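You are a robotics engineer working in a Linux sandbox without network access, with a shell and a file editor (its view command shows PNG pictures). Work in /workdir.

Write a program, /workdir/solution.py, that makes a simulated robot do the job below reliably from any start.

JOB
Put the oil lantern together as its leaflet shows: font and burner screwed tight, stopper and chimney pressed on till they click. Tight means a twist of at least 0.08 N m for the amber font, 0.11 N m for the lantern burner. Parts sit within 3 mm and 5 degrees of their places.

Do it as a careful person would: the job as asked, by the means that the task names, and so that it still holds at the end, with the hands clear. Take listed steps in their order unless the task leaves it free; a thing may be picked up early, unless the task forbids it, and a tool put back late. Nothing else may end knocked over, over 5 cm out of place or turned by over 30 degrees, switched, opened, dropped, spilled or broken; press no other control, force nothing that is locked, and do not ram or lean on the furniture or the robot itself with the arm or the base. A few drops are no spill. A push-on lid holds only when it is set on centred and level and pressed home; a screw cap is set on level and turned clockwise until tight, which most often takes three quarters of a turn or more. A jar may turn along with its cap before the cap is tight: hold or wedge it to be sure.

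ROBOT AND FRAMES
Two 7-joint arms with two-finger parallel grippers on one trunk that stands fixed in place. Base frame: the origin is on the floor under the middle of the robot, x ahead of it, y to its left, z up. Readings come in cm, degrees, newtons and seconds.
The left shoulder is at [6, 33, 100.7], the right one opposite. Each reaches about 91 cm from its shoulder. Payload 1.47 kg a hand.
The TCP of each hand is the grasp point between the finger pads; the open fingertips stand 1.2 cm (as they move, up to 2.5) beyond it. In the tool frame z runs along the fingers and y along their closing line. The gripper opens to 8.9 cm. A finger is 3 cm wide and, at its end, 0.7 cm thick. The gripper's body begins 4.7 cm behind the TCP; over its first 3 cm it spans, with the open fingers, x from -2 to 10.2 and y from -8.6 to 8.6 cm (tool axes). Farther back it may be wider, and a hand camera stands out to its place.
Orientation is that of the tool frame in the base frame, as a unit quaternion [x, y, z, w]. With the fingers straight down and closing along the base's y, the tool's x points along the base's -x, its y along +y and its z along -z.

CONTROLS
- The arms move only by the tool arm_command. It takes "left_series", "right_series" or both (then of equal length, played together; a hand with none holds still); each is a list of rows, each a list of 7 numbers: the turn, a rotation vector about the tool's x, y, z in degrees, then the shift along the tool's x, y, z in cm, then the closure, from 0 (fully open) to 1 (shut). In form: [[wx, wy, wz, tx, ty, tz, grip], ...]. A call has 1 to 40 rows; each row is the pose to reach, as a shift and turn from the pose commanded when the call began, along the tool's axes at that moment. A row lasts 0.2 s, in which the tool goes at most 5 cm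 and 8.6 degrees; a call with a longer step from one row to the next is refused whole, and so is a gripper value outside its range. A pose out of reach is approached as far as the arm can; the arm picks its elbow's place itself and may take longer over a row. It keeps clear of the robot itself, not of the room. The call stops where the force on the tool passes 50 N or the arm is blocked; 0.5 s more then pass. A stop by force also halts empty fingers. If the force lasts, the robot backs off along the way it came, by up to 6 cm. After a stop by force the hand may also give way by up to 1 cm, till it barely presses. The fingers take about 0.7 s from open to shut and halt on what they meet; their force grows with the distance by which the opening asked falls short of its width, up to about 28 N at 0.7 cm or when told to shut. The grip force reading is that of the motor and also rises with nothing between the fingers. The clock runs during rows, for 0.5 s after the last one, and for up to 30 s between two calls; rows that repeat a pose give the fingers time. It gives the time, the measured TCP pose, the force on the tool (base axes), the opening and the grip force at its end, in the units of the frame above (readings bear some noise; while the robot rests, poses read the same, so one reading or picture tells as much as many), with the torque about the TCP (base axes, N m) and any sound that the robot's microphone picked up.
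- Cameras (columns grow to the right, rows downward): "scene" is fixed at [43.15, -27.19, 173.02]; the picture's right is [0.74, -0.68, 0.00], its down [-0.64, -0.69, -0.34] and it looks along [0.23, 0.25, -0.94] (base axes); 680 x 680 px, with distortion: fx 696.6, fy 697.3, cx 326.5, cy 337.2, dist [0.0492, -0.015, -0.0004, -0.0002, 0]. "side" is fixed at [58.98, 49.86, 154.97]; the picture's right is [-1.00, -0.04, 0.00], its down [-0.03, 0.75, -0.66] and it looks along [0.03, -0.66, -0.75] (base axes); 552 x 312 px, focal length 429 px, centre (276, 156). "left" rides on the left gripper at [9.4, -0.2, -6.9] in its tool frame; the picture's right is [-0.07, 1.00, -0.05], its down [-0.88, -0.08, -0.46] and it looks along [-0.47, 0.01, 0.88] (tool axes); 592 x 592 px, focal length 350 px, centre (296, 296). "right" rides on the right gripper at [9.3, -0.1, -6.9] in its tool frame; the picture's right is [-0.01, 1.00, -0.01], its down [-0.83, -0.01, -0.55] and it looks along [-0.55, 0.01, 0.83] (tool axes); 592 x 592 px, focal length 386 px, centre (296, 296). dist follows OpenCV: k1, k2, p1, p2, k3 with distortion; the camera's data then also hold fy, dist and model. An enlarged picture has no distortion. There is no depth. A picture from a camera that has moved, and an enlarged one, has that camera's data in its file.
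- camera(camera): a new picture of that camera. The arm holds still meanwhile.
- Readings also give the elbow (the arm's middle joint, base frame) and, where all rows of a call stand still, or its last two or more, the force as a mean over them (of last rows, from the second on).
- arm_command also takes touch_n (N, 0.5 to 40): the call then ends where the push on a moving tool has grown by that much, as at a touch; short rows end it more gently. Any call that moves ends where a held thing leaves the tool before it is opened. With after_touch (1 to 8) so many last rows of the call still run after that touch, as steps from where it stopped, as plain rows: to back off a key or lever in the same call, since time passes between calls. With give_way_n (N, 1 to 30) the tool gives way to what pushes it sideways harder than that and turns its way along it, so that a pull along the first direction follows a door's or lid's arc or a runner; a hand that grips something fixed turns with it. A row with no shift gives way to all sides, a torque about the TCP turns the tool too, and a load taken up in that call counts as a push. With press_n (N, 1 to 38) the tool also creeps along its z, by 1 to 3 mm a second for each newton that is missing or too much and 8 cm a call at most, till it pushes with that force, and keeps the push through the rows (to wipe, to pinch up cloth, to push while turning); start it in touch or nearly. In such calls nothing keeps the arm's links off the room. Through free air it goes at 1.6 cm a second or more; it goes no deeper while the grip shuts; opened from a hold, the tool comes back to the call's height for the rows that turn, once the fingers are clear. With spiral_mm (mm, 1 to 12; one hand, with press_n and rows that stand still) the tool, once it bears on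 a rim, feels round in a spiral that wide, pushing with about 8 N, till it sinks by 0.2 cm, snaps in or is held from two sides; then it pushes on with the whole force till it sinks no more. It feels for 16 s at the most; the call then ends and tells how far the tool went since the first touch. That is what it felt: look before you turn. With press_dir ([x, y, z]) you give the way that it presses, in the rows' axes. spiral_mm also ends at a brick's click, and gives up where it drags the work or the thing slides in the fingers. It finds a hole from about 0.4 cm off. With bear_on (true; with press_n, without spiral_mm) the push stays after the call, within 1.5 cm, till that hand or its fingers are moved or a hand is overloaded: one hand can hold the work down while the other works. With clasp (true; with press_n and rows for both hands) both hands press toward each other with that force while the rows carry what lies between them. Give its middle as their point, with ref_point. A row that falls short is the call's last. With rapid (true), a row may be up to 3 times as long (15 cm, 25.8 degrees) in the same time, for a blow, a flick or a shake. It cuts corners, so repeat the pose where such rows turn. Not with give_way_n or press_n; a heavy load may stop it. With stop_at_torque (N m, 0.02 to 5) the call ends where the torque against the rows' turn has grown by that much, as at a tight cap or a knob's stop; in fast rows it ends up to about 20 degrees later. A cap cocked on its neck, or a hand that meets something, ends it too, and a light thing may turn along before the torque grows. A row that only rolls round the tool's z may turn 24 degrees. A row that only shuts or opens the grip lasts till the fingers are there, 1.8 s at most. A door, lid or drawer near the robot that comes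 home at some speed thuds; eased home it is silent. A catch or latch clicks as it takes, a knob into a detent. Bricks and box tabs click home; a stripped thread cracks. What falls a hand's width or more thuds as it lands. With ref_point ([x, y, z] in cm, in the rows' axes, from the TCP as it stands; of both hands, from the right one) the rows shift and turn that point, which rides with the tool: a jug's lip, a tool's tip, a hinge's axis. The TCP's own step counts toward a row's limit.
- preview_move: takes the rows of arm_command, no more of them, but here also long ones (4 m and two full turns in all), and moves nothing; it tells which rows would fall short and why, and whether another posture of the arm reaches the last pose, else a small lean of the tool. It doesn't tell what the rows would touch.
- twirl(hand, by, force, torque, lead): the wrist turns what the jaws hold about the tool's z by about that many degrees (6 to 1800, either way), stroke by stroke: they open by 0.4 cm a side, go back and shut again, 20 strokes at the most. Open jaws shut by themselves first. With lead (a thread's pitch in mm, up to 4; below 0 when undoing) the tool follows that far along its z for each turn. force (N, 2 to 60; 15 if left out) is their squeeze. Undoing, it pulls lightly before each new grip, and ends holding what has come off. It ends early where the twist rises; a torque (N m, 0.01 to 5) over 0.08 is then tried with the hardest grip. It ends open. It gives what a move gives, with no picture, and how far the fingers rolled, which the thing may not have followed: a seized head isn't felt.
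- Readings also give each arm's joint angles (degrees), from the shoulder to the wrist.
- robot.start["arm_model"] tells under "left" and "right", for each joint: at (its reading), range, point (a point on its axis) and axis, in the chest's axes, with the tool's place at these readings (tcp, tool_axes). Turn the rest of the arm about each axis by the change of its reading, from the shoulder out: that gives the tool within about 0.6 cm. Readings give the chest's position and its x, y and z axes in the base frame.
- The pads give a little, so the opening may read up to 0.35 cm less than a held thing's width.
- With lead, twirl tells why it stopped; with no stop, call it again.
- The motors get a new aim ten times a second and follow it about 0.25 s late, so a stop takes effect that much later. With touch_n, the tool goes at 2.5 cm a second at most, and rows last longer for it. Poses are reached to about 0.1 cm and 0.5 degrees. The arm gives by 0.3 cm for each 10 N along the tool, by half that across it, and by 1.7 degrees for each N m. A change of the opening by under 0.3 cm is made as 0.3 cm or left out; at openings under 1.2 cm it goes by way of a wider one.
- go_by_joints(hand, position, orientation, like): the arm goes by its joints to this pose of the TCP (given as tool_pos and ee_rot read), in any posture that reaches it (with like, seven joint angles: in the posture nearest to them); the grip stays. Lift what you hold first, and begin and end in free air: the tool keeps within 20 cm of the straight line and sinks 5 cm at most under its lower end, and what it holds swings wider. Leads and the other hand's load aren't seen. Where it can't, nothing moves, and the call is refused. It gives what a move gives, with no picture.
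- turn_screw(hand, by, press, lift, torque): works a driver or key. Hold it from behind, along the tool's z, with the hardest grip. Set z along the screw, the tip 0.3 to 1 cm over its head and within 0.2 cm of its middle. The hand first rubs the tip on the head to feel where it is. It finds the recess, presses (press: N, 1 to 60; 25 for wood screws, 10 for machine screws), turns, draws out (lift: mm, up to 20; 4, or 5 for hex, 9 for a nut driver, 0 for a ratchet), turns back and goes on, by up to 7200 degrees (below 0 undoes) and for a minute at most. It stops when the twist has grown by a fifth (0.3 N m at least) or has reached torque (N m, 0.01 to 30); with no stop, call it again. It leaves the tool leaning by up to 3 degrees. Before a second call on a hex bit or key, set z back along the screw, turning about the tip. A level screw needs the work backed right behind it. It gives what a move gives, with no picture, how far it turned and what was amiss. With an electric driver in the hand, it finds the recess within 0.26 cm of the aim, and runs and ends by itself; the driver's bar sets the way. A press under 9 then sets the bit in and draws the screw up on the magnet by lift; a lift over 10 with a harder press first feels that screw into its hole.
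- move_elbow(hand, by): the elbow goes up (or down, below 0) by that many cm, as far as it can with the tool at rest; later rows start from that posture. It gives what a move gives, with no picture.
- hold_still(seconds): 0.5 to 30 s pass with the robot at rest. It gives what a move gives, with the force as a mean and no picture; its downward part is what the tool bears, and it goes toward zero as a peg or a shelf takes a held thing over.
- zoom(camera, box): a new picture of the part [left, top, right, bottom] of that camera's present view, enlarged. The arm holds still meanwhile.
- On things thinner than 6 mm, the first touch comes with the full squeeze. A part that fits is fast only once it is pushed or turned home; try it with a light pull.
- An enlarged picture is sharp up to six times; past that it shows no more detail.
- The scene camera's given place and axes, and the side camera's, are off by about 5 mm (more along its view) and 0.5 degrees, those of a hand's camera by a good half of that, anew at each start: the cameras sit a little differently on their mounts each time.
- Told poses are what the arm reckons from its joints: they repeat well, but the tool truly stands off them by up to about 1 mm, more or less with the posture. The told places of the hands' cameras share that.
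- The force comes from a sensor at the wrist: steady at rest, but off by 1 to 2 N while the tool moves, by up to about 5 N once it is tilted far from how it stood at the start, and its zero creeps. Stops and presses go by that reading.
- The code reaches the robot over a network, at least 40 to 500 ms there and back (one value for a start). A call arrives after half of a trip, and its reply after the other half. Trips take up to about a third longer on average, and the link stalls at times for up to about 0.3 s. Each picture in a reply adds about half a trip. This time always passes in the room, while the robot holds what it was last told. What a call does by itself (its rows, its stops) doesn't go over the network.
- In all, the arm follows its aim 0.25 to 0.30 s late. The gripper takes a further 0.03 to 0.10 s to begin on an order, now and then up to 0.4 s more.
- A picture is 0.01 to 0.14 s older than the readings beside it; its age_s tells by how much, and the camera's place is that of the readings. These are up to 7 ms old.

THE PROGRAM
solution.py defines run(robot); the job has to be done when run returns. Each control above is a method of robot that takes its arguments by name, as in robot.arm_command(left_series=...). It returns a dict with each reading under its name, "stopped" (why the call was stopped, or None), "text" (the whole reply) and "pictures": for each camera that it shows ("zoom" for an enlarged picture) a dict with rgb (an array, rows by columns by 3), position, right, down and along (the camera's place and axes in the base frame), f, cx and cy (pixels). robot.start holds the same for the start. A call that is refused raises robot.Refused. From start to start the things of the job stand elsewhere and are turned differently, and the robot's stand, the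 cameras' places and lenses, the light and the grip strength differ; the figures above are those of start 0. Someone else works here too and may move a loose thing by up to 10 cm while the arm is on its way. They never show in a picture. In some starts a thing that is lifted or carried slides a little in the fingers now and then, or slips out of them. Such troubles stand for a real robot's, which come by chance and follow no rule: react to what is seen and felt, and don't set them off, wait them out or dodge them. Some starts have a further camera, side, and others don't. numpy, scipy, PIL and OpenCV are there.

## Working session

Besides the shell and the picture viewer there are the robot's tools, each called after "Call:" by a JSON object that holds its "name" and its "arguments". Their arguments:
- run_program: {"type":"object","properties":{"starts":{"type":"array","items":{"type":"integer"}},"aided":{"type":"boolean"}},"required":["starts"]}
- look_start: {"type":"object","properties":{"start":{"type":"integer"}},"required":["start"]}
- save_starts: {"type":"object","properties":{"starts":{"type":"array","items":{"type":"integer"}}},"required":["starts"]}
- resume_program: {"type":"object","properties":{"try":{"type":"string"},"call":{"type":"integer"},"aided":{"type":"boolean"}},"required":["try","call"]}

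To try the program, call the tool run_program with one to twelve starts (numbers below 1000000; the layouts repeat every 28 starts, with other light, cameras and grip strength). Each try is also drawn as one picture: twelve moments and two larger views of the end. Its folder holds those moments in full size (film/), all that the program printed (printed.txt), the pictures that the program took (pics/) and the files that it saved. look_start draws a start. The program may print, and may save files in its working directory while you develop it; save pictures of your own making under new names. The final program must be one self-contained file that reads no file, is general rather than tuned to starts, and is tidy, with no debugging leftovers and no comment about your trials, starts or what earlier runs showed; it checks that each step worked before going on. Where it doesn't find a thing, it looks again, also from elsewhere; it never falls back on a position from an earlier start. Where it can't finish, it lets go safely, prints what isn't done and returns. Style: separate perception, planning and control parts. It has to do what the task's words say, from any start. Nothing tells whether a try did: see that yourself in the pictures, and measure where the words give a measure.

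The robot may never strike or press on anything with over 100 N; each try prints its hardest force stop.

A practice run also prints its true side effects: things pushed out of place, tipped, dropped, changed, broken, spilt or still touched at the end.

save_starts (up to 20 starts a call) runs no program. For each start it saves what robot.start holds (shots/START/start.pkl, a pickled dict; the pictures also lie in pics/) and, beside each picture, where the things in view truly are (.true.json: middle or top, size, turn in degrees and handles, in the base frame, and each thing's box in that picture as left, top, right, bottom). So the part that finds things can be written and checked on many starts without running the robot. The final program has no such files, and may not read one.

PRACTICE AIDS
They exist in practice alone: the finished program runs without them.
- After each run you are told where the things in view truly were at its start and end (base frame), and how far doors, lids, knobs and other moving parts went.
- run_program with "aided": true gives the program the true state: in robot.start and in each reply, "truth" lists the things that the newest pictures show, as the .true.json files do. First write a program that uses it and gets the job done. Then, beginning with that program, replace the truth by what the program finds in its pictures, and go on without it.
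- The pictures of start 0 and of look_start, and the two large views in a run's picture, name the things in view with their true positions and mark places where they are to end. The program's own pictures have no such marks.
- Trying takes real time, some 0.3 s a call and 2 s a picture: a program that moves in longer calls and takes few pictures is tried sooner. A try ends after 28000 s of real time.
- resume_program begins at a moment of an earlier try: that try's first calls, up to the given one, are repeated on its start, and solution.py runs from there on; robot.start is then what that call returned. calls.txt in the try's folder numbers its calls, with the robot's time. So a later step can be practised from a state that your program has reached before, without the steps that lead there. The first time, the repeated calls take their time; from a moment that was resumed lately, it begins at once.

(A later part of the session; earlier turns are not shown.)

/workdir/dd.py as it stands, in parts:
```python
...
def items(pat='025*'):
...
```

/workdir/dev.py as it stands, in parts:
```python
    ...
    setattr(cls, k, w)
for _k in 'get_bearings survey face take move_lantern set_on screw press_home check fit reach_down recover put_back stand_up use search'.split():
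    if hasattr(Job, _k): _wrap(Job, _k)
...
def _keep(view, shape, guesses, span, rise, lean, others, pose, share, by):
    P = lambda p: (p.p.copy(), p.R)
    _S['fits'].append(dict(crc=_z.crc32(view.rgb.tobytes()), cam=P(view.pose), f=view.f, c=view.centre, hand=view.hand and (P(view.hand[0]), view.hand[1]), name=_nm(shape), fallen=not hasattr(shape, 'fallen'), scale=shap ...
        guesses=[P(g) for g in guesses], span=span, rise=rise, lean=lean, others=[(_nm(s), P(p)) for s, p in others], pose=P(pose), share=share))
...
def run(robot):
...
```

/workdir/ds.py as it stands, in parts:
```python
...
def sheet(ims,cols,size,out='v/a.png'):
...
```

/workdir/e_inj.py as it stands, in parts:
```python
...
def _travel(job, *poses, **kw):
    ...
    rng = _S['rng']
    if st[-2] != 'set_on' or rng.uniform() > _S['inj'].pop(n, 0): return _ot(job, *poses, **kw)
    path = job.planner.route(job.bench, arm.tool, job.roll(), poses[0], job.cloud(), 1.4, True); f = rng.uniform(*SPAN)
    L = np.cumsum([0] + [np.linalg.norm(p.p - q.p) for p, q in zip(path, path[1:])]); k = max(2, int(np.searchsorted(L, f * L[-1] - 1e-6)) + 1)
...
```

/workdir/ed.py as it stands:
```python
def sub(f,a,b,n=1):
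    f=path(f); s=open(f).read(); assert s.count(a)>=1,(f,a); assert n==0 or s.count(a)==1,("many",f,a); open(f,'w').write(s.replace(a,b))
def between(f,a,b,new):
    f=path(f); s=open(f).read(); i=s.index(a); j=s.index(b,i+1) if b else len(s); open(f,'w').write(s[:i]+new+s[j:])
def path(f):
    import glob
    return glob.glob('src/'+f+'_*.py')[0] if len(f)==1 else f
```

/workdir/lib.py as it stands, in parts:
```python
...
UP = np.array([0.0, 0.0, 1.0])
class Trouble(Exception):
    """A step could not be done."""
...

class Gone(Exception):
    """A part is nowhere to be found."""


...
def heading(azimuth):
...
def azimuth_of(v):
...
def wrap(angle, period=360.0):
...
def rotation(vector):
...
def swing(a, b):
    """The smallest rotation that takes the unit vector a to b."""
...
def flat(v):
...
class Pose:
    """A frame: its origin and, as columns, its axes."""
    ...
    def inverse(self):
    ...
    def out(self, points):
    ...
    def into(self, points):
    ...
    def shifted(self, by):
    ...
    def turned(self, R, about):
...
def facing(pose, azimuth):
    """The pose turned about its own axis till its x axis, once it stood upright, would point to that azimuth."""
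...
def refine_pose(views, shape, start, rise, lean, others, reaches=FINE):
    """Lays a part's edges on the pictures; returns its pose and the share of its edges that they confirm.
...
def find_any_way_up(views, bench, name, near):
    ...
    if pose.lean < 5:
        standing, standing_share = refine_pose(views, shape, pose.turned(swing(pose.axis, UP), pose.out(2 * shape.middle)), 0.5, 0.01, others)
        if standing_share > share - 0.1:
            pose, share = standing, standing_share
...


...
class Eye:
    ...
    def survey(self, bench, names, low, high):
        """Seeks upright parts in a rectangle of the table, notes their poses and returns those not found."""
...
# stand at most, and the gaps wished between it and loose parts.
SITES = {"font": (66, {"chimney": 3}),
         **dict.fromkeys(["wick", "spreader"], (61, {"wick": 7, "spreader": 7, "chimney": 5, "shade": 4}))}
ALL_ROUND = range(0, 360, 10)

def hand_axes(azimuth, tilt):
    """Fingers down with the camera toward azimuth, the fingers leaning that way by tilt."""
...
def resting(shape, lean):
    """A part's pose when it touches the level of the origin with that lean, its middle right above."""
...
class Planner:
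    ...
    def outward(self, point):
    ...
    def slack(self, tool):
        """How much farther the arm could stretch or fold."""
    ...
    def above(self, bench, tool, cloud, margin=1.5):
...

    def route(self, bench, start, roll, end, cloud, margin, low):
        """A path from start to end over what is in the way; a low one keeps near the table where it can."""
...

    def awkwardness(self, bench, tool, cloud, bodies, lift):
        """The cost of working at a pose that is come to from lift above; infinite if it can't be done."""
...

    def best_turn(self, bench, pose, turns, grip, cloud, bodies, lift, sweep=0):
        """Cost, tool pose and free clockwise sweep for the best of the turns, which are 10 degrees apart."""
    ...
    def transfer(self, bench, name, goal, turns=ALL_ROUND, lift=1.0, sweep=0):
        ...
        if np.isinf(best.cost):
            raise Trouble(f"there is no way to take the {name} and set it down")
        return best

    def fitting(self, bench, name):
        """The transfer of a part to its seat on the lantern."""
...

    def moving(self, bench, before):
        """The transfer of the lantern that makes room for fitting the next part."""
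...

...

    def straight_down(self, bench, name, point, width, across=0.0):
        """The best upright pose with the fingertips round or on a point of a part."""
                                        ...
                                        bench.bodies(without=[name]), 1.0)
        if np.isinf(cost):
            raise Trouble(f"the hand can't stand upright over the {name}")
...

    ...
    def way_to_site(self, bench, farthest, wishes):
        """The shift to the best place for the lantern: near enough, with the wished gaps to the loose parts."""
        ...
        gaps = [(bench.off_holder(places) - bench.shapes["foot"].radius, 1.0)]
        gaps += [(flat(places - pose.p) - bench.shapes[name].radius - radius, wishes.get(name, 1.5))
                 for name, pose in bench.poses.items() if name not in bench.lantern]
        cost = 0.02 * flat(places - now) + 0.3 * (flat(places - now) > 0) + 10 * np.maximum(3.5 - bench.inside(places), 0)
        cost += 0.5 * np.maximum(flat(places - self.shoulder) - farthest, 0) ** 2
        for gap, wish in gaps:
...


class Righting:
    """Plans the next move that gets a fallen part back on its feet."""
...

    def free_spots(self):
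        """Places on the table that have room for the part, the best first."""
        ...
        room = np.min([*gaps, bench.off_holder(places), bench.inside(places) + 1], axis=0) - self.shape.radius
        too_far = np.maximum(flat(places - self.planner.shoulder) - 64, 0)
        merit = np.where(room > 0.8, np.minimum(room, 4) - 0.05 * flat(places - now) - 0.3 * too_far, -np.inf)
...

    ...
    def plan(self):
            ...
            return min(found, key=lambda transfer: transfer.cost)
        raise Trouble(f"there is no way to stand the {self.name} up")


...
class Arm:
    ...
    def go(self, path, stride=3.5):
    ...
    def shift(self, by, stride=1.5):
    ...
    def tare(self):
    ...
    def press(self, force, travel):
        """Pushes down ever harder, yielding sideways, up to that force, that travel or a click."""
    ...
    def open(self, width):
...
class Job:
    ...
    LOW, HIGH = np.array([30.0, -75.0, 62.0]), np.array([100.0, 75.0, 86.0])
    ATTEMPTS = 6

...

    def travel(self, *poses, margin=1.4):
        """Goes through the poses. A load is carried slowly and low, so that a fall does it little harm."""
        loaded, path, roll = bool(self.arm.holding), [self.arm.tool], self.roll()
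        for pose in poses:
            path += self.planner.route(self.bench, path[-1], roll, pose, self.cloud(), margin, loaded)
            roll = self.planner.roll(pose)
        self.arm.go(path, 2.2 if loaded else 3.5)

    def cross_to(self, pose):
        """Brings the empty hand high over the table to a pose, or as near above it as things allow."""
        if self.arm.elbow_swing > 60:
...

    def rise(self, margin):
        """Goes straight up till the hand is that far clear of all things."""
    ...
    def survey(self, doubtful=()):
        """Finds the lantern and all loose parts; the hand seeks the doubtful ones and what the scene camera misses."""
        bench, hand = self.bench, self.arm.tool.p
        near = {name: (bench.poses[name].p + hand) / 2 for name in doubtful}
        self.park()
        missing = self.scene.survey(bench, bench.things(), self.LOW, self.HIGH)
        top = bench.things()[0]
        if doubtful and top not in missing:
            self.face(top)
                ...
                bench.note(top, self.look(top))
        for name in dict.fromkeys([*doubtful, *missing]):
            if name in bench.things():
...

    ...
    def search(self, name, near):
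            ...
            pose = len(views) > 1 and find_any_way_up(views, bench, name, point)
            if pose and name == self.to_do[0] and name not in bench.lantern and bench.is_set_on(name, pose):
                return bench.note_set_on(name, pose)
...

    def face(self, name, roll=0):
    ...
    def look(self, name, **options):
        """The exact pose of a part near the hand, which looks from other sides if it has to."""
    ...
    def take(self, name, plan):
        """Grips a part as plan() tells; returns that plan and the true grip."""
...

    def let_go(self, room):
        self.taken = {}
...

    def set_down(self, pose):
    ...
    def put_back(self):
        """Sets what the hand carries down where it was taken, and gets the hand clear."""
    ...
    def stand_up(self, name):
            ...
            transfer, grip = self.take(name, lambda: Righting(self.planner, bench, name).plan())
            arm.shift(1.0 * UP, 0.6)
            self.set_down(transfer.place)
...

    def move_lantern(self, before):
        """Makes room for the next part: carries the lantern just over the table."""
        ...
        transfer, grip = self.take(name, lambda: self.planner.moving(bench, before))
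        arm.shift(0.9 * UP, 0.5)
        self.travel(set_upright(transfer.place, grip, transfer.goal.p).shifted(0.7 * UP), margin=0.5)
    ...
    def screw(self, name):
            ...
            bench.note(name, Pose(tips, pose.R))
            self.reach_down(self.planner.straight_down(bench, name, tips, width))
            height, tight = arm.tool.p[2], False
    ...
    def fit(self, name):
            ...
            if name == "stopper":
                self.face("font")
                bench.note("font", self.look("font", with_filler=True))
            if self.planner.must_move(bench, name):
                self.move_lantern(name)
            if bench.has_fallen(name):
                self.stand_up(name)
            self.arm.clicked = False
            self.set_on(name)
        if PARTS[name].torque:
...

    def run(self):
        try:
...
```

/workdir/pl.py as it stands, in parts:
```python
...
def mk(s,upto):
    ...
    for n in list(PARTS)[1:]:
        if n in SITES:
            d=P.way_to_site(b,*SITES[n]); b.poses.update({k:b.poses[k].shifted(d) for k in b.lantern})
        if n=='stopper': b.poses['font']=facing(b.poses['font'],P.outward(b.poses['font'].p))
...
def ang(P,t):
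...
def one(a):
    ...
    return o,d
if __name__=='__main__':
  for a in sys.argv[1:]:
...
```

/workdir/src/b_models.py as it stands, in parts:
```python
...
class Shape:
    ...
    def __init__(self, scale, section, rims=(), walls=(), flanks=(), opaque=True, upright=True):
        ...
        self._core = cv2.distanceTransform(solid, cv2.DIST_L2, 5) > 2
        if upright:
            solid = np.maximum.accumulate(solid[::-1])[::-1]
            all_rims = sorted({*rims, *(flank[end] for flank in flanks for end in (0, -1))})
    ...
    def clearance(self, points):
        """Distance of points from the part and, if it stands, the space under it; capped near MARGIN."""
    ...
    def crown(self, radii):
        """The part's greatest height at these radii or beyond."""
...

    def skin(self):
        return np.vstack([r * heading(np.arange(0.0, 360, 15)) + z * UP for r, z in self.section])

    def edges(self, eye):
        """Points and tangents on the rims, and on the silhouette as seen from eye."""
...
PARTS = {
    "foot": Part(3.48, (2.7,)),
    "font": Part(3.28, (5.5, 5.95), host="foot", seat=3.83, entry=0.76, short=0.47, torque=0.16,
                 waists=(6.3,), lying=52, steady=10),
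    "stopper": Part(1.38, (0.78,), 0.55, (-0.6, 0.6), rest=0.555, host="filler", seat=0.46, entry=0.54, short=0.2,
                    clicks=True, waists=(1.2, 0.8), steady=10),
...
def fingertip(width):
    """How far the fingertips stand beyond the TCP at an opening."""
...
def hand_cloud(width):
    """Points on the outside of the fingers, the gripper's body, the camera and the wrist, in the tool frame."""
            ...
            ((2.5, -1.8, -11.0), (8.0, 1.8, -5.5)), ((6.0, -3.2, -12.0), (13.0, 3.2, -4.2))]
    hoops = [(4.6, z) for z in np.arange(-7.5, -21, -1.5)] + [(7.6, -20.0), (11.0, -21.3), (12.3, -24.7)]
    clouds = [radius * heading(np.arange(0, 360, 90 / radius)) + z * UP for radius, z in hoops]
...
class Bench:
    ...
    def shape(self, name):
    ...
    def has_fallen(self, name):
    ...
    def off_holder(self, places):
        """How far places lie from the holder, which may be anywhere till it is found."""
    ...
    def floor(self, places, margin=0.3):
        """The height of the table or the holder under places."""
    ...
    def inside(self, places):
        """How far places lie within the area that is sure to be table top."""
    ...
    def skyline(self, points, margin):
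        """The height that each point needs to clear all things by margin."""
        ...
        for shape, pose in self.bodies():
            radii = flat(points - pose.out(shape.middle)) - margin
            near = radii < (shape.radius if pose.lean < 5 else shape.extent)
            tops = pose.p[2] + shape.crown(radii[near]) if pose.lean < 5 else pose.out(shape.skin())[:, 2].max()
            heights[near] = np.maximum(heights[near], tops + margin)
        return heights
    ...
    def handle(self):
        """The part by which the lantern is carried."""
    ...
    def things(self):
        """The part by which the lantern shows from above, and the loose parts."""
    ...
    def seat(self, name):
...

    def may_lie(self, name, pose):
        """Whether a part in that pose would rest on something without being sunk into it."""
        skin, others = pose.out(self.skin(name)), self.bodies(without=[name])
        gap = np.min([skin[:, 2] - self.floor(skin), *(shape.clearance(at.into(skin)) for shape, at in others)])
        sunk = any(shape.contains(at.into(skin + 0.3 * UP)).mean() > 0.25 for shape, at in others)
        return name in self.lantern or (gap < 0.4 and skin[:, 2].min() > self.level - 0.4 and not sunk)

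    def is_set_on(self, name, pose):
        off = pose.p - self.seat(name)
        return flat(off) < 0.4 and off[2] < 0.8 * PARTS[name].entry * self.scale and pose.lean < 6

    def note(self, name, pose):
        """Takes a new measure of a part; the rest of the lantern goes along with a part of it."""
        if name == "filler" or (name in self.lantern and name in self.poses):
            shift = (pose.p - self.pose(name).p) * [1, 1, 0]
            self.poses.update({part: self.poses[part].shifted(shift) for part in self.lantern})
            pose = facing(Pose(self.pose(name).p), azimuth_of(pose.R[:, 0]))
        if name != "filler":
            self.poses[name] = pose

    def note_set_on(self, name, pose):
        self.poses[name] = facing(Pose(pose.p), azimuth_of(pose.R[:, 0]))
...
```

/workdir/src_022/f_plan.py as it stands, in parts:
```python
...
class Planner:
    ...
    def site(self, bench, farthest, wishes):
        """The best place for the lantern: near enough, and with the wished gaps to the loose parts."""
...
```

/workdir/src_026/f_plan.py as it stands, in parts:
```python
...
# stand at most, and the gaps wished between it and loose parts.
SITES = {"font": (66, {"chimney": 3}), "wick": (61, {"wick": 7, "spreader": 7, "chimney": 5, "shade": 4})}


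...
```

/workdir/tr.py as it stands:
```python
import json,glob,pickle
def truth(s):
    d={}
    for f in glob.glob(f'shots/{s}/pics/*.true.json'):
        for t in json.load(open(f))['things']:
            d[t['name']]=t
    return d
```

```bash
cd /workdir && cp -r src src_027 && python3 - <<'E'
from ed import *
sub('a','''class Gone(''','''class Hemmed(Trouble):
    """The hand has no room to take a part or to set it down."""


class Gone(''')
# models
sub('b','''        if upright:
            solid''','''        self.fallen = self
        if upright:
            solid''')
sub('b','''    def skin(self):
        return np.vstack([r *''','''    def gap(self, pose, places):
        """How far places lie outside the part in that pose, seen from above."""
        return flat(places - pose.out(self.middle)) - (self.radius if pose.lean < 5 else self.extent)

    def skin(self):
        return np.vstack([r *''')
sub('b','hoops = [(4.6, z)','hoops = [(5.1, z)')
sub('b','''            radii = flat(points - pose.out(shape.middle)) - margin
            near = radii < (shape.radius if pose.lean < 5 else shape.extent)
            tops = pose.p[2] + shape.crown(radii[near]) if pose.lean < 5 else pose.out(shape.skin())[:, 2].max()
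''','''            near = shape.gap(pose, points) < margin
            radii = flat(points[near] - pose.out(shape.middle)) - margin
            tops = pose.p[2] + shape.crown(radii) if pose.lean < 5 else pose.out(shape.skin())[:, 2].max()
''')
between('b','    def may_lie(','    def note(self','''    def may_lie(self, name, pose):
        """Whether a part in that pose would rest on something, and isn't a mere likeness seen in another one."""
        if name in self.lantern or self.is_set_on(name, pose):
            return True
        skin, rims = pose.out(self.skin(name)), pose.out(self.shapes[name].edges(UP)[0])
        others = self.bodies(without=[name])
        gap = np.min([skin[:, 2] - self.floor(skin), *(shape.clearance(at.into(skin)) for shape, at in others)])
        shared = sum((shape.fallen.clearance(at.into(rims)) < 0.2).mean() for shape, at in others if shape.opaque)
        return gap < 0.4 and skin[:, 2].min() > self.level - 0.4 and shared < 0.3

    def is_set_on(self, name, pose):
        if list(PARTS).index(name) != len(self.lantern) or "foot" not in self.poses:
            return False
        off = pose.p - self.seat(name)
        return flat(off) < 0.4 and -0.25 < off[2] < 0.8 * PARTS[name].entry * self.scale and pose.lean < 6

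    def has_landed(self, name):
        """Whether a loose part is down on the table or the holder, not caught on the lantern."""
        return name not in self.lantern and self.poses[name].out(self.skin(name))[:, 2].min() < self.level + 2

''')
sub('h','if pose and name == self.to_do[0] and name not in bench.lantern and bench.is_set_on(name, pose):','if pose and bench.is_set_on(name, pose):')
sub('e','''        standing, standing_share = refine_pose(views, shape, pose.turned(swing(pose.axis, UP), pose.out(2 * shape.middle)), 0.5, 0.01, others)
''','''        standing = pose.turned(swing(pose.axis, UP), pose.out(2 * shape.middle))
        standing, standing_share = refine_pose(views, shape, standing, 0.5, 0.01, others)
''')
# planning
between('f','SITES = {','ALL_ROUND =','''SITES = {"font": (66, {"chimney": 3}), "wick": (61, {"wick": 7, "spreader": 7, "chimney": 5, "shade": 4})}
''')
sub('f','''    def awkwardness(self''','''    def carrying(self, bench, start, roll, end, cloud, margin):
        """The route on which a fall would do a load least harm: low, and round things rather than over them."""
        def harm(path):
            points = np.array([pose.p for pose in [start, *path]])
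            return np.linalg.norm(np.diff(points, axis=0), axis=1) @ (2 + points[1:, 2] - points[:, 2].min())
        routes = [self.route(bench, start, roll, end, cloud, margin, True)]
        for distance, azimuth in itertools.product((6, 11), range(0, 360, 30)):
            via = start.shifted(distance * heading(azimuth))
            if flat(via.p - end.p) < flat(start.p - end.p) + 2 > 12 and bench.inside(via.p) > 2 and self.slack(via) > 1:
                routes.append(self.route(bench, start, roll, via, cloud, margin, True)[:-1]
                              + self.route(bench, via, self.roll(via), end, cloud, margin, True))
        return min(routes, key=harm)

    def way_out(self, bench, points):
        """The shortest level shift that gets points from under other things."""
        ways = [k / 2 * heading(azimuth) for k in range(8) for azimuth in ALL_ROUND]
        return next((way for way in ways if (bench.skyline(points + way, 0.3) < points[:, 2] + 1).all()), ways[0])

    def awkwardness(self''')
sub('f','raise Trouble(f"there is no way to take the {name} and set it down")','raise Hemmed(f"there is no way to take the {name} and set it down")')
sub('f','raise Trouble(f"there is no way to stand the {self.name} up")','raise Hemmed(f"there is no way to stand the {self.name} up")')
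between('f','    def moving(self','    def straight_down(','''    def shifting(self, bench, farthest, wishes):
        """The transfer of the lantern to its best site."""
        name = bench.handle()
        return self.transfer(bench, name, bench.poses[name].shifted(self.way_to_site(bench, farthest, wishes)))

    def turning(self, bench):
        """The transfer of the lantern that turns its filler away from the arm."""
        font = bench.poses["font"]
        return self.transfer(bench, "font", facing(font, self.outward(font.p)), range(-40, 41, 10))

    def faces_away(self, pose):
        return abs(wrap(azimuth_of(pose.R[:, 0]) - self.outward(pose.p))) <= 80

''')
between('f','        gaps += [(flat(places - pose.p) - bench.shapes[name].radius','        cost += 0.5 * np.max','''        gaps += [(bench.shapes[name].gap(pose, places) - radius, wishes.get(name, 1.5))
                 for name, pose in bench.poses.items() if bench.has_landed(name)]
        cost = 0.02 * flat(places - now) + 0.3 * (flat(places - now) > 0)
        cost += 10 * np.maximum(3.5 - bench.inside(places), 0)
''')
between('f','    def free_spots(self','        too_far =','''    def room(self, places):
        """How far places lie from other things and from where the table may end."""
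        gaps = [shape.gap(pose, places) for shape, pose in self.others]
        return np.min([*gaps, self.bench.off_holder(places), self.bench.inside(places) + 1], axis=0)

    def free_spots(self):
        """Places on the table that have room for the part, the best first."""
        ticks = np.arange(-50.0, 51)
        now = np.r_[self.bench.poses[self.name].out(self.shape.middle)[:2], self.bench.level]
        places = now + np.stack(np.meshgrid(ticks, ticks, 0.0), -1).reshape(-1, 3)
        room = self.room(places) - self.shape.radius
''')
open(path('f'),'a').write('''
    def dragging(self):
        """The pose with the shut fingertips on top of the part, and the way to draw it into the open."""
        skin = self.bench.poses[self.name].out(self.shape.skin())
        top = skin[skin[:, 2] > skin[:, 2].max() - 0.05].mean(0)
        way = max(4 * heading(ALL_ROUND), key=lambda way: sum(self.room(skin + way / k).min() * k for k in (1, 2, 4)))
        return self.planner.straight_down(self.bench, self.name, top, 0.0, 0.0, -1.0, 1.0), way
''')
between('f','    def straight_down(','        if np.isinf(cost):','''    def straight_down(self, bench, name, point, width, *across):
        """The best upright pose with the fingertips round or on a point of a part, which lies so far across them."""
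        cloud, bodies = hand_cloud(width), bench.bodies(without=[name])
        holds = [Pose(np.array([x, 0, fingertip(width)]), hand_axes(0, 0).T) for x in across]
        cost, tool, _ = min((self.best_turn(bench, Pose(point), ALL_ROUND, hold, cloud, bodies, 1.0) for hold in holds),
                            key=lambda option: option[0])
''')
sub('h','straight_down(bench, name, tips, width))','straight_down(bench, name, tips, width, 0.0))')
# job
between('h','    def travel(self','    def cross_to(','''    def travel(self, *poses, margin=1.4):
        """Goes through the poses. A load is carried slowly and low, so that a fall does it little harm."""
        path, roll = [self.arm.tool], self.roll()
        route, stride = (self.planner.carrying, 2.2) if self.arm.holding else (self.planner.route, 3.5)
        for pose in poses:
            path += route(self.bench, path[-1], roll, pose, self.cloud(), margin)
            roll = self.planner.roll(pose)
        self.arm.go(path, stride)

''')
sub('f','def route(self, bench, start, roll, end, cloud, margin, low):','def route(self, bench, start, roll, end, cloud, margin, low=False):')
sub('h','''        bench, hand = self.bench, self.arm.tool.p
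''','''        bench, hand, before = self.bench, self.arm.tool.p, dict(self.bench.poses)
''')
sub('h','''        top = bench.things()[0]
        if doubtful''','''        top, *loose = bench.things()
        moved = [name for name in loose if doubtful and flat(bench.poses[name].p - before[name].p) > 1]
        if doubtful''')
sub('h','dict.fromkeys([*doubtful, *missing])','dict.fromkeys([*doubtful, *missing, *moved])')
sub('h','''    def let_go(self, room):''','''    def lift(self):
        raised = self.arm.tool.shifted(1.0 * UP)
        self.arm.go([raised, raised.shifted(self.planner.way_out(self.bench, raised.out(self.load)))], 0.6)

    def let_go(self, room):''')
sub('h','arm.shift(1.0 * UP, 0.6)','self.lift()',0)
sub('h','arm.shift(0.9 * UP, 0.5)','self.lift()')
between('h','    def move_lantern(self','        self.lift()\n        self.travel(set_upright','''    def draw_out(self, name):
        """Draws a part into the open, with the shut fingertips on top of it."""
        top, way = Righting(self.planner, self.bench, name).dragging()
        self.arm.open(0.0)
        self.cross_to(top)
        self.arm.tare()
        self.set_down(top)
        self.arm.press(3.0, 0.4)
        self.arm.shift(way, 0.2)
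        self.bench.poses[name] = self.bench.poses[name].shifted(0.75 * way)
        self.rise(1.5)

    def make_room(self, name):
        """Frees a part that is hemmed in: takes the lantern out of its way, or else the part itself."""
        if self.bench.has_landed(name) and not self.find_site(61, {"chimney": 5, name: 12}):
            self.draw_out(name)

    def find_site(self, farthest, wishes):
        """Brings the lantern to a better site, and tells whether there was one."""
        if not self.planner.way_to_site(self.bench, farthest, wishes).any():
            return False
        self.move_lantern(lambda: self.planner.shifting(self.bench, farthest, wishes))
        return True

    def turn_filler_away(self):
        self.face("font")
        self.bench.note("font", self.look("font", with_filler=True))
        if not self.planner.faces_away(self.bench.poses["font"]):
            self.move_lantern(lambda: self.planner.turning(self.bench))

    def move_lantern(self, plan):
        """Carries the lantern just over the table, as plan() tells."""
        name, bench, arm = self.bench.handle(), self.bench, self.arm
        transfer, grip = self.take(name, plan)
''')
between('h','''                self.face("font")
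                bench.note("font"''','            if bench.has_fallen(name):\n                self.stand_up','''                self.turn_filler_away()
            if name in SITES:
                self.find_site(*SITES[name])
''')
between('h','        self.arm.clicked = False\n        for attempt','    def run(self)','''        self.arm.clicked, mishap = False, None
        for _ in range(self.ATTEMPTS):
            try:
                if mishap:
                    self.put_back()
                    if isinstance(mishap, Hemmed):
                        self.make_room(name)
                    self.survey([name])
                return self.fit(name)
            except Trouble as trouble:
                mishap = trouble
        raise mishap

''')
sub('h','ATTEMPTS = 6','ATTEMPTS = 8')
sub('dev.py',"fallen=not hasattr(shape, 'fallen')","fallen=shape.fallen is shape")
sub('dev.py',"stand_up use search","stand_up draw_out make_room search")
sub('e_inj.py',"job.planner.route(job.bench, arm.tool, job.roll(), poses[0], job.cloud(), 1.4, True)","job.planner.carrying(job.bench, arm.tool, job.roll(), poses[0], job.cloud(), 1.4)")
between('pl.py',"    try:\n        if n in SITES","if __name__",'''    for k in range(8):
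        try:
            if not b.has_fallen(n): P.fitting(b,n); return o+'F',d
            t=Righting(P,b,n).plan(); g=t.goal; d.append(ang(P,t.pick)+'>'+ang(P,t.place)+' L%d c%d'%(round(g.lean),t.cost))
            if g.lean<40: b.poses[n]=Pose(np.r_[g.p[:2],b.level]); o+='S'
            else: b.poses[n]=Pose(np.r_[g.out(b.shapes[n].middle)[:2],b.level],rotation(azimuth_of(g.axis)*UP))@resting(b.shapes[n],PARTS[n].lying); o+='L'
        except Hemmed:
            try:
                W=(61,{'chimney':5,n:12})
                if P.way_to_site(b,*W).any():
                    t=P.shifting(b,*W); sh=t.goal.p-b.poses[b.handle()].p; b.poses.update({k:b.poses[k].shifted(sh) for k in b.lantern}); o+='m'
                else:
                    p=b.poses[n].shifted(.5*Righting(P,b,n).dragging()[1]); S=p.out(b.skin(n)); b.poses[n]=p.shifted(-(S[:,2]-b.floor(S,.01)).min()*UP); o+='d'
            except Trouble: return o+'x',d
    return o,d
''')
E
./build && time python3 pl.py stopper:90 stopper:180 spreader:81 wick:90
```

```text
stopper:90 LSF LSF LLSF LSF LLSF LSF mdLSF LSF LLSF LSF SF ddLSF mdLSF LSF LSF SF LSF LSF LSF LSF LSF LSF LSF mLSF LSF mdLSF SF LSF 191s
stopper:180 mLLLSF LSF LSF mx LLLSF LSF LLLSF LLSF mddLLLSF LSF LSF LSF LLLSF mx LLSF LLSF LSF LSF LSF LSF LSF LSF LLLSF LSF LLLSF LLLSF LLSF LSF 255s
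spreader:81 SF mLSF SF LSF dSF LSF mdSF SF mSF LSF dLSF SF dSF LSF LLSF mSF mLSF LSF LSF mSF mLSF SF mLSF SF x SF SF LSF 97s
Still running in the background as job /tmp/bash_jobs.1000/2ba29a992d22 (pid 7791).
```

```bash
cd /workdir && tail -1 /tmp/bash_jobs.1000/2ba29a992d22/stdout; cat > cr.py <<'E'
from pl import *
from ds import sheet
def one(a):
    s,n=a; b,P=mk(s,n); t=P.fitting(b,n); im=np.full((400,480,3),255,np.uint8); U=lambda p:(np.stack([(22 if s!=2 else 45)-p[...,1],(90 if s!=2 else 85)-p[...,0]],-1)*8).astype(np.int32)
    cv2.polylines(im,[U(b.holder.out(np.array([[1,1,0],[1,-1,0],[-1,-1,0],[-1,1,0]])*[9.1,2.7,0]*b.scale))],True,(0,0,0))
    for sh,p in b.bodies(): cv2.polylines(im,[cv2.convexHull(U(p.out(sh.skin())))],True,(90,90,90))
    p=b.poses.pop(n); g=t.pick.inverse()@p; cloud=np.vstack([hand_cloud(PARTS[n].width),g.out(b.skin(n))]); st=t.pick.shifted(UP); t0=time.time()
    end=P.above(b,t.place.shifted(-3*heading(azimuth_of(t.place.R[:,0]))),cloud); R=P.carrying(b,st,P.roll(st),end,cloud,1.4)
    for r in R:
        q=(r@g).p; h=q[2]-b.level; cv2.circle(im,U(q),3,(0,160,0) if h<2 else (255,0,0) if h<3 else (0,140,255) if h<8 else (0,0,255),-1)
    cv2.putText(im,'%d %s %.1fs c%d'%(s,n,time.time()-t0,t.cost),(5,25),0,.9,(0,130,0),2); return im
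with mp.Pool(2) as Q: sheet(Q.map(one,[(s,n) for n in sys.argv[1].split(',') for s in map(int,sys.argv[2].split(','))]),6,260)
E
python3 cr.py font,stopper,burner,wick 0,3,6,7,12,19
```

```text
wick:90 SF LSF LSF mSF LSF LSF SF LSF dSF SF dLSF SF LSF LLLLLLLL SF SF LSF LSF SF SF mSF SF SF LSF LSF SF LSF SF 71s
```

View /workdir/v/a.png

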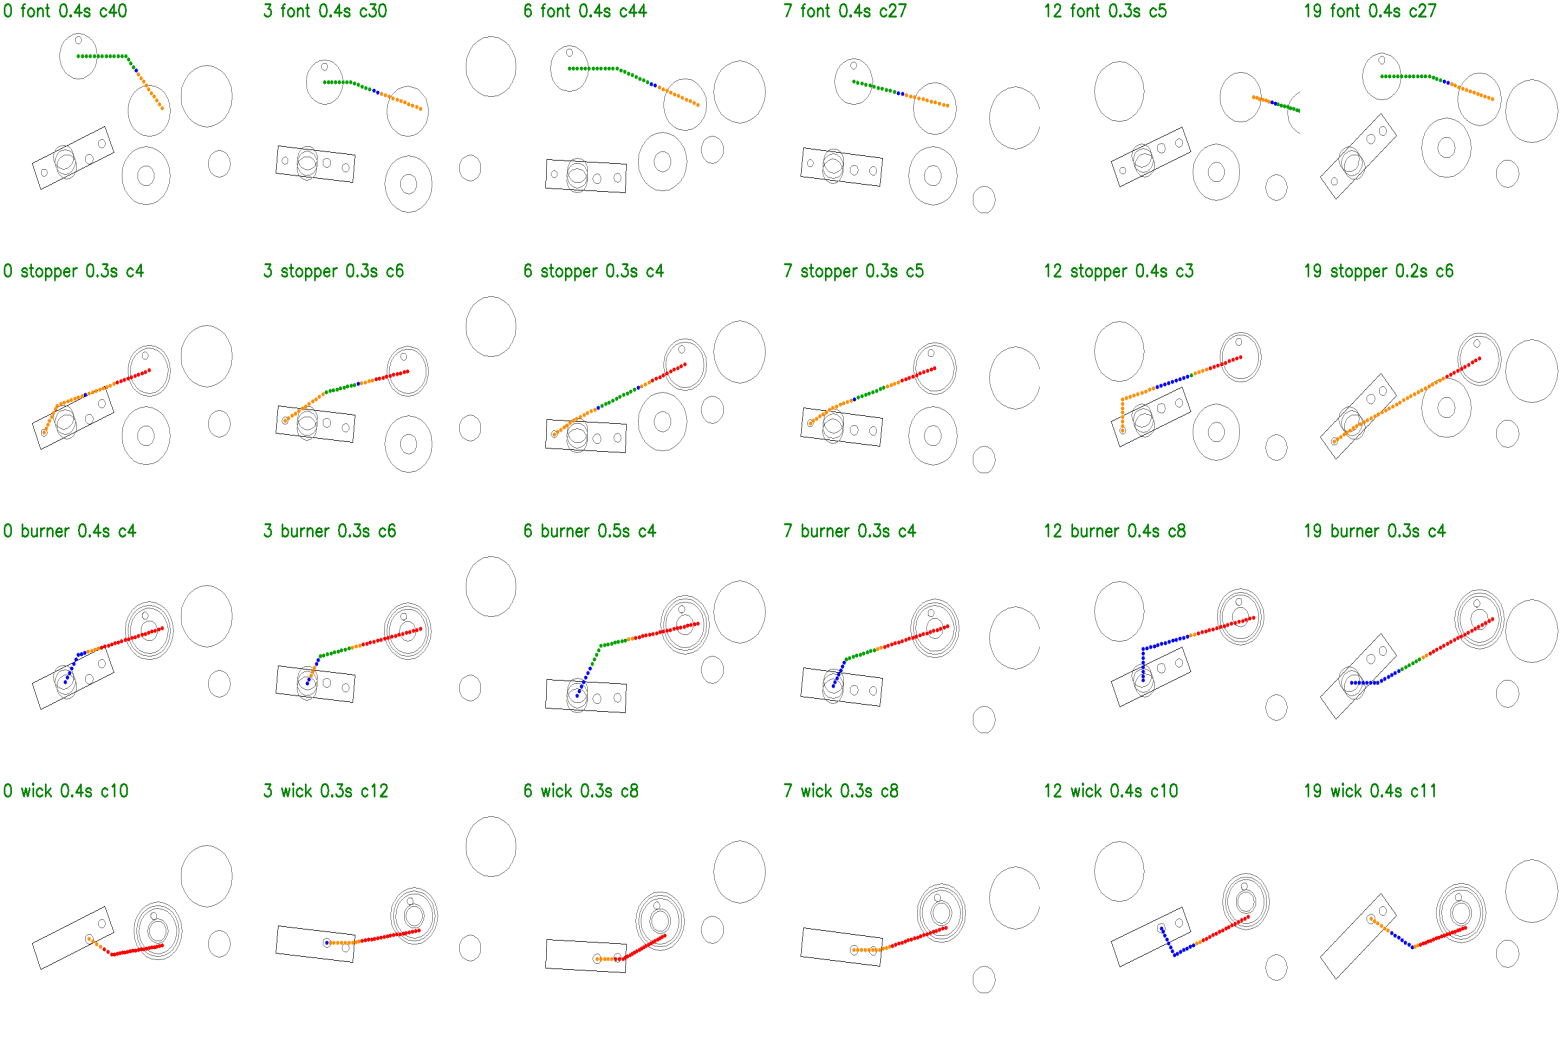

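```bash
cd /workdir && python3 - <<'E'
from ed import *
between('f','        for distance, azimuth in itertools.product((6, 11)','                routes.append(','''        span = flat(start.p - end.p)
        for distance, azimuth in itertools.product((6, 11), range(0, 360, 30)):
            via = start.shifted(distance * heading(azimuth))
            if max(distance, flat(via.p - end.p) - 2) < span and bench.inside(via.p) > 5 and self.slack(via) > 1:
''')
E
./build inj "SEED=1; SPAN=(.05,.5); INJ=dict(stopper=.7,burner=.7,wick=.7,spreader=.7)"
```

```text
(no output)
```

Call:
{"name": "run_program", "arguments": {"starts": [0,3,6,7,9,13,14,16], "aided": true}}

```text
start 0: the program ran to its end; ended at 1927 s after 1015 calls; force stops 0; side effects: none; picture: runs/028_start0/film.png
truly, at the start (base frame, cm): lantern foot middle [73.2, -10.7, 76.0], turned -137.0 degrees; shade ring middle [56.2, -11.7, 75.6], turned -106.0 degrees; round wick middle [59.4, 1.4, 75.9], turned -154.0 degrees; flame spreader middle [62.4, -1.5, 75.4], turned 145.0 degrees; opal shade middle [71.5, -25.7, 77.9], turned -116.0 degrees; amber font middle [79.2, 3.9, 77.3], turned 104.0 degrees; filler stopper middle [56.8, 11.8, 75.0], turned -60.0 degrees; lantern burner middle [58.5, 6.8, 76.8], turned -67.0 degrees; glass chimney middle [58.5, -28.6, 80.2], turned -174.0 degrees; burner holder middle [59.6, 5.1, 74.3], turned -67.0 degrees; red peg light middle [58.6, 23.8, 75.7], turned -169.0 degrees; yellow peg light middle [58.0, 26.9, 75.7], turned -169.0 degrees; blue peg light middle [62.1, 24.4, 75.7], turned -169.0 degrees; red peg light middle [57.5, 30.0, 75.7], turned -169.0 degrees; red peg light middle [61.5, 27.6, 75.7], turned -169.0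 degrees; blue peg light middle [56.9, 33.2, 75.7], turned -169.0 degrees
truly, at the end (base frame, cm): lantern foot middle [60.5, -15.1, 76.0], turned -154.0 degrees; shade ring middle [60.5, -15.1, 86.2], turned -137.0 degrees; round wick middle [60.5, -15.1, 87.8], turned -63.0 degrees; flame spreader middle [60.5, -15.1, 89.2], turned 153.0 degrees; opal shade middle [71.5, -25.7, 77.9], turned -119.0 degrees; amber font middle [60.5, -15.1, 81.1], turned 85.0 degrees; filler stopper middle [60.7, -12.1, 83.6], turned -26.0 degrees; lantern burner middle [60.3, -14.8, 86.4], turned -155.0 degrees; glass chimney middle [60.4, -15.1, 93.2], turned -154.0 degrees; yellow peg light middle [56.3, 36.3, 75.7], turned -169.0 degrees; blue peg light middle [56.9, 33.2, 75.7], turned -169.0 degrees
Not done: there is no way to stand the shade up. Still to be fitted: shade.

start 3: the program ran to its end; ended at 530 s after 271 calls; force stops 0; side effects: none; picture: runs/028_start3/film.png
truly, at the start (base frame, cm): lantern foot middle [70.1, -11.6, 76.0], turned -71.0 degrees; shade ring middle [54.6, -12.3, 75.5], turned -109.0 degrees; round wick middle [58.7, 6.6, 75.9], turned 134.0 degrees; flame spreader middle [57.7, 2.2, 75.3], turned -1.0 degrees; opal shade middle [77.2, -31.3, 77.8], turned -98.0 degrees; amber font middle [74.2, 7.1, 77.2], turned 140.0 degrees; filler stopper middle [59.1, 16.2, 75.0], turned 16.0 degrees; lantern burner middle [58.2, 11.1, 76.7], turned -96.0 degrees; glass chimney middle [57.7, -26.5, 80.0], turned -177.0 degrees; burner holder middle [58.4, 9.2, 74.2], turned -96.0 degrees; blue peg light middle [56.6, 28.6, 75.9], turned 149.0 degrees; red peg light middle [53.2, 30.5, 75.9], turned 149.0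 degrees; red peg light middle [58.4, 31.5, 75.9], turned 149.0 degrees; yellow peg light middle [55.0, 33.5, 75.9], turned 149.0 degrees; yellow peg light middle [60.1, 34.5, 75.9], turned 149.0 degrees; red peg light middle [56.8, 36.5, 75.9], turned 149.0 degrees
truly, at the end (base frame, cm): lantern foot middle [65.1, -17.2, 76.0], turned -27.0 degrees; shade ring middle [54.6, -12.3, 75.5], turned -109.0 degrees; round wick middle [58.7, 6.6, 75.9], turned 134.0 degrees; flame spreader middle [57.7, 2.2, 75.3], turned -1.0 degrees; opal shade middle [77.2, -31.3, 77.8], turned -98.0 degrees; amber font middle [65.1, -17.2, 80.9], turned -10.0 degrees; filler stopper middle [60.9, 13.1, 75.5], turned 12.0 degrees; lantern burner middle [58.2, 11.1, 76.7], turned -96.0 degrees; glass chimney middle [57.7, -26.5, 80.0], turned -177.0 degrees; red peg light middle [53.2, 30.5, 75.9], turned 149.0 degrees; yellow peg light middle [55.0, 33.5, 75.9], turned 149.0 degrees; red peg light middle [56.8, 36.5, 75.9], turned 149.0 degrees; blue peg light middle [58.6, 39.5, 75.9], turned 149.0 degrees
Not done: the hand can't stand upright over the stopper. Still to be fitted: stopper, ring, burner, wick, spreader, chimney, shade.

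start 6: the program ran to its end; ended at 548 s after 295 calls; force stops 0; side effects: none; picture: runs/028_start6/film.png
truly, at the start (base frame, cm): lantern foot middle [73.1, -7.6, 76.0], turned -77.0 degrees; shade ring middle [58.9, -10.9, 75.6], turned -107.0 degrees; round wick middle [55.6, 4.2, 75.9], turned -143.0 degrees; flame spreader middle [55.8, -0.5, 75.4], turned 36.0 degrees; opal shade middle [72.3, -28.7, 77.9], turned -90.0 degrees; amber font middle [76.8, 10.6, 77.3], turned 144.0 degrees; filler stopper middle [56.5, 14.1, 75.0], turned 14.0 degrees; lantern burner middle [55.9, 8.8, 76.8], turned -93.0 degrees; glass chimney middle [61.2, -22.4, 80.3], turned 152.0 degrees; burner holder middle [56.2, 6.8, 74.2], turned -93.0 degrees; red peg light middle [59.2, 23.1, 76.0], turned 129.0 degrees; blue peg light middle [61.7, 19.9, 76.0], turned 129.0 degrees; yellow peg light middle [62.0, 25.4, 76.0], turned 129.0 degrees; red peg light middle [64.5, 22.2, 76.0], turned 129.0 degrees; red peg light middle [64.8, 27.7, 76.0], turned 129.0 degrees; yellow peg light middle [67.3, 24.5, 76.0], turned 129.0 degrees
truly, at the end (base frame, cm): lantern foot middle [68.2, -17.8, 76.0], turned 129.0 degrees; shade ring middle [58.9, -10.9, 75.6], turned -107.0 degrees; round wick middle [55.6, 4.2, 75.9], turned -143.0 degrees; flame spreader middle [55.8, -0.5, 75.4], turned 36.0 degrees; opal shade middle [72.3, -28.7, 77.9], turned -90.0 degrees; amber font middle [68.2, -17.8, 81.2], turned 44.0 degrees; filler stopper middle [59.8, 7.3, 74.5], turned 56.0 degrees; lantern burner middle [55.9, 8.8, 76.8], turned -93.0 degrees; glass chimney middle [61.2, -22.4, 80.3], turned 152.0 degrees
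Not done: the hand can't stand upright over the stopper. Still to be fitted: stopper, ring, burner, wick, spreader, chimney, shade.

start 7: the program ran to its end; ended at 1143 s after 477 calls; force stops 0; side effects: none; picture: runs/028_start7/film.png
truly, at the start (base frame, cm): lantern foot middle [73.9, -12.5, 76.8], turned -86.0 degrees; shade ring middle [56.2, -13.3, 76.4], turned -72.0 degrees; round wick middle [57.3, 4.9, 76.7], turned -74.0 degrees; flame spreader middle [57.1, 0.5, 76.1], turned -152.0 degrees; opal shade middle [67.3, -32.3, 78.7], turned -77.0 degrees; amber font middle [74.3, 5.0, 78.1], turned 128.0 degrees; filler stopper middle [58.6, 15.0, 75.8], turned -20.0 degrees; lantern burner middle [57.7, 9.7, 77.6], turned -96.0 degrees; glass chimney middle [51.6, -25.1, 81.0], turned -162.0 degrees; burner holder middle [57.9, 7.8, 75.0], turned -96.0 degrees; red peg light middle [62.1, 24.7, 76.8], turned -158.0 degrees; yellow peg light middle [60.7, 28.1, 76.8], turned -158.0 degrees; blue peg light middle [65.8, 26.2, 76.8], turned -158.0 degrees; red peg light middle [59.4, 31.4, 76.8], turned -158.0 degrees; red peg light middle [64.5, 29.6, 76.8], turned -158.0 degrees; blue peg light middle [58.1, 34.8, 76.8], turned -158.0 degrees
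truly, at the end (base frame, cm): lantern foot middle [64.2, -14.6, 76.8], turned -38.0 degrees; shade ring middle [64.2, -14.6, 87.0], turned -95.0 degrees; round wick middle [64.3, -14.6, 88.6], turned -97.0 degrees; flame spreader middle [64.3, -14.6, 90.1], turned -177.0 degrees; opal shade middle [64.3, -14.6, 92.3], turned -62.0 degrees; amber font middle [64.2, -14.6, 81.9], turned -36.0 degrees; filler stopper middle [66.7, -16.4, 84.5], turned -84.0 degrees; lantern burner middle [64.4, -14.9, 87.3], turned 21.0 degrees; glass chimney middle [64.2, -14.6, 94.0], turned -155.0 degrees; yellow peg light middle [56.7, 38.1, 76.8], turned -158.0 degrees; top star middle [57.1, 54.2, 77.8], turned -70.0 degrees; blue peg light middle [58.1, 34.8, 76.8], turned -158.0 degrees

start 9: the program ran to its end; ended at 1493 s after 616 calls; force stops 0; side effects: none; picture: runs/028_start9/film.png
truly, at the start (base frame, cm): lantern foot middle [74.6, -14.9, 76.2], turned -114.0 degrees; shade ring middle [57.8, -11.8, 75.8], turned -94.0 degrees; round wick middle [59.5, 5.5, 76.1], turned -168.0 degrees; flame spreader middle [58.3, 1.8, 75.6], turned -16.0 degrees; opal shade middle [74.2, -30.2, 78.2], turned -97.0 degrees; amber font middle [75.6, 7.9, 77.5], turned -175.0 degrees; filler stopper middle [59.8, 16.5, 75.2], turned -92.0 degrees; lantern burner middle [58.8, 11.2, 77.0], turned -96.0 degrees; glass chimney middle [59.5, -30.3, 80.6], turned 174.0 degrees; burner holder middle [59.0, 9.1, 74.4], turned -96.0 degrees; red peg light middle [56.1, 28.1, 75.9], turned 180.0 degrees; blue peg light middle [59.7, 28.0, 75.9], turned 180.0 degrees; yellow peg light middle [56.1, 31.3, 75.9], turned 180.0 degrees; red peg light middle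 [59.7, 31.2, 75.9], turned 180.0 degrees; red peg light middle [56.1, 34.5, 75.9], turned 180.0 degrees; yellow peg light middle [59.7, 34.4, 75.9], turned 180.0 degrees
truly, at the end (base frame, cm): lantern foot middle [64.7, -16.5, 76.2], turned -125.0 degrees; shade ring middle [64.8, -16.5, 86.7], turned -124.0 degrees; round wick middle [64.7, -16.5, 88.3], turned 174.0 degrees; flame spreader middle [64.8, -16.5, 89.8], turned -52.0 degrees; opal shade middle [64.7, -16.5, 92.1], turned -83.0 degrees; amber font middle [64.7, -16.5, 81.5], turned 44.0 degrees; filler stopper middle [67.0, -14.3, 84.1], turned 146.0 degrees; lantern burner middle [64.9, -16.1, 87.0], turned 150.0 degrees; glass chimney middle [64.7, -16.5, 93.9], turned -178.0 degrees; yellow peg light middle [56.2, 40.9, 75.9], turned 180.0 degrees; blue peg light middle [56.1, 37.7, 75.9], turned 180.0 degrees; red peg light middle [56.1, 34.5, 75.9], turned 180.0 degrees; yellow peg light middle [56.1, 31.3, 75.9], turned 180.0 degrees; red peg light middle [56.1, 28.1, 75.9], turned 180.0 degrees

start 13: the program ran to its end; ended at 1088 s after 552 calls; force stops 0; side effects: none; picture: runs/028_start13/film.png
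truly, at the start (base frame, cm): lantern foot middle [72.1, -2.0, 77.2], turned -78.0 degrees; shade ring middle [59.7, -10.6, 76.8], turned -89.0 degrees; round wick middle [55.5, 5.8, 77.1], turned -169.0 degrees; flame spreader middle [55.8, 2.6, 76.6], turned 130.0 degrees; opal shade middle [68.5, -25.2, 79.0], turned -51.0 degrees; amber font middle [72.6, 15.2, 78.4], turned 125.0 degrees; filler stopper middle [59.6, 16.1, 76.2], turned -126.0 degrees; lantern burner middle [57.9, 11.3, 77.9], turned -106.0 degrees; glass chimney middle [55.3, -20.5, 81.3], turned 165.0 degrees; burner holder middle [57.7, 9.3, 75.5], turned -106.0 degrees; red peg light middle [55.2, 27.8, 77.1], turned 157.0 degrees; blue peg light middle [58.6, 26.4, 77.1], turned 157.0 degrees; yellow peg light middle [56.5, 30.9, 77.1], turned 157.0 degrees; red peg light middle [59.9, 29.4, 77.1], turned 157.0 degrees; red peg light middle [57.8, 33.9, 77.1], turned 157.0 degrees; yellow peg light middle [61.2, 32.5, 77.1], turned 157.0 degrees
truly, at the end (base frame, cm): lantern foot middle [63.3, -11.3, 77.2], turned -95.0 degrees; shade ring middle [63.3, -11.3, 87.1], turned -117.0 degrees; round wick middle [63.3, -11.3, 88.7], turned 101.0 degrees; flame spreader middle [63.3, -11.3, 90.1], turned 113.0 degrees; opal shade middle [63.3, -11.2, 92.2], turned -38.0 degrees; amber font middle [63.3, -11.3, 82.2], turned -58.0 degrees; filler stopper middle [64.8, -13.8, 84.6], turned 146.0 degrees; lantern burner middle [63.6, -11.5, 87.4], turned 65.0 degrees; glass chimney middle [63.3, -11.3, 93.9], turned 176.0 degrees; yellow peg light middle [56.5, 30.9, 77.1], turned 157.0 degrees; red peg light middle [55.2, 27.8, 77.1], turned 157.0 degrees; red peg light middle [57.8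, 33.9, 77.1], turned 157.0 degrees; blue peg light middle [59.1, 36.9, 77.1], turned 157.0 degrees; yellow peg light middle [60.3, 40.0, 77.1], turned 157.0 degrees

start 14: the program ran to its end; ended at 1845 s after 803 calls; force stops 0; side effects: none; picture: runs/028_start14/film.png
truly, at the start (base frame, cm): lantern foot middle [70.4, -6.0, 77.2], turned -87.0 degrees; shade ring middle [55.0, -5.4, 76.7], turned -84.0 degrees; round wick middle [58.1, 9.7, 77.1], turned 62.0 degrees; flame spreader middle [56.2, 6.4, 76.5], turned -144.0 degrees; opal shade middle [77.3, -22.2, 79.0], turned -35.0 degrees; amber font middle [71.9, 11.8, 78.4], turned 156.0 degrees; filler stopper middle [61.3, 19.8, 76.1], turned -124.0 degrees; lantern burner middle [59.1, 14.7, 77.9], turned -77.0 degrees; glass chimney middle [61.5, -16.2, 81.3], turned 165.0 degrees; red peg light middle [51.5, 25.9, 77.2], turned 172.0 degrees; yellow peg light middle [52.0, 29.6, 77.2], turned 172.0 degrees; blue peg light middle [55.6, 25.4, 77.2], turned 172.0 degrees; red peg light middle [56.1, 29.0, 77.2], turned 172.0 degrees; red peg light middle [52.5, 33.2, 77.2], turned 172.0 degrees; burner holder middle [58.7, 13.1, 75.4], turned -111.0 degrees; yellow peg light middle [56.6, 32.7, 77.2], turned 172.0 degrees
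truly, at the end (base frame, cm): lantern foot middle [53.4, -6.1, 77.2], turned -99.0 degrees; shade ring middle [53.4, -6.1, 87.3], turned -135.0 degrees; round wick middle [53.4, -6.1, 88.9], turned 47.0 degrees; flame spreader middle [53.4, -6.2, 90.3], turned 177.0 degrees; opal shade middle [53.4, -6.2, 92.5], turned -20.0 degrees; amber font middle [53.4, -6.1, 82.2], turned -13.0 degrees; filler stopper middle [56.4, -6.8, 84.7], turned 101.0 degrees; lantern burner middle [53.7, -6.4, 87.6], turned 55.0 degrees; glass chimney middle [53.4, -6.1, 94.2], turned 169.0 degrees; yellow peg light middle [53.5, 40.5, 77.2], turned 172.0 degrees; blue peg light middle [53.0, 36.9, 77.2], turned 172.0 degrees; red peg light middle [52.5, 33.2, 77.2], turned 172.0 degrees; yellow peg light middle [52.0, 29.6, 77.2], turned 172.0 degrees; red peg light middle [51.5, 25.9, 77.2], turned 172.0 degrees; red peg light middle [57.5, 40.0, 77.2], turned 172.0 degrees; blue peg light middle [57.0, 36.3, 77.2], turned 172.0 degrees

start 16: the program ran to its end; ended at 2015 s after 818 calls; force stops 0; side effects: none; picture: runs/028_start16/film.png
truly, at the start (base frame, cm): lantern foot middle [74.1, -18.2, 77.0], turned -141.0 degrees; shade ring middle [56.9, -15.7, 76.6], turned -97.0 degrees; round wick middle [60.9, 0.5, 76.9], turned -155.0 degrees; flame spreader middle [61.8, -3.1, 76.4], turned -146.0 degrees; opal shade middle [67.4, -35.2, 78.8], turned -66.0 degrees; amber font middle [78.9, 2.6, 78.2], turned 174.0 degrees; filler stopper middle [58.3, 10.4, 76.0], turned 29.0 degrees; lantern burner middle [59.2, 5.4, 77.7], turned -75.0 degrees; glass chimney middle [56.1, -35.6, 81.1], turned 173.0 degrees; top star middle [61.1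, 50.5, 78.2], turned -105.0 degrees; bulb holder middle [61.9, 53.4, 75.5], turned -105.0 degrees
truly, at the end (base frame, cm): lantern foot middle [65.6, -19.6, 77.0], turned -153.0 degrees; shade ring middle [65.6, -19.6, 86.8], turned -131.0 degrees; round wick middle [65.5, -19.5, 88.4], turned -110.0 degrees; flame spreader middle [65.6, -19.5, 89.8], turned -164.0 degrees; opal shade middle [65.5, -19.5, 91.9], turned -56.0 degrees; amber font middle [65.6, -19.6, 81.9], turned -67.0 degrees; lantern burner middle [65.3, -19.8, 87.1], turned -51.0 degrees; glass chimney middle [65.6, -19.6, 93.5], turned -177.0 degrees
```

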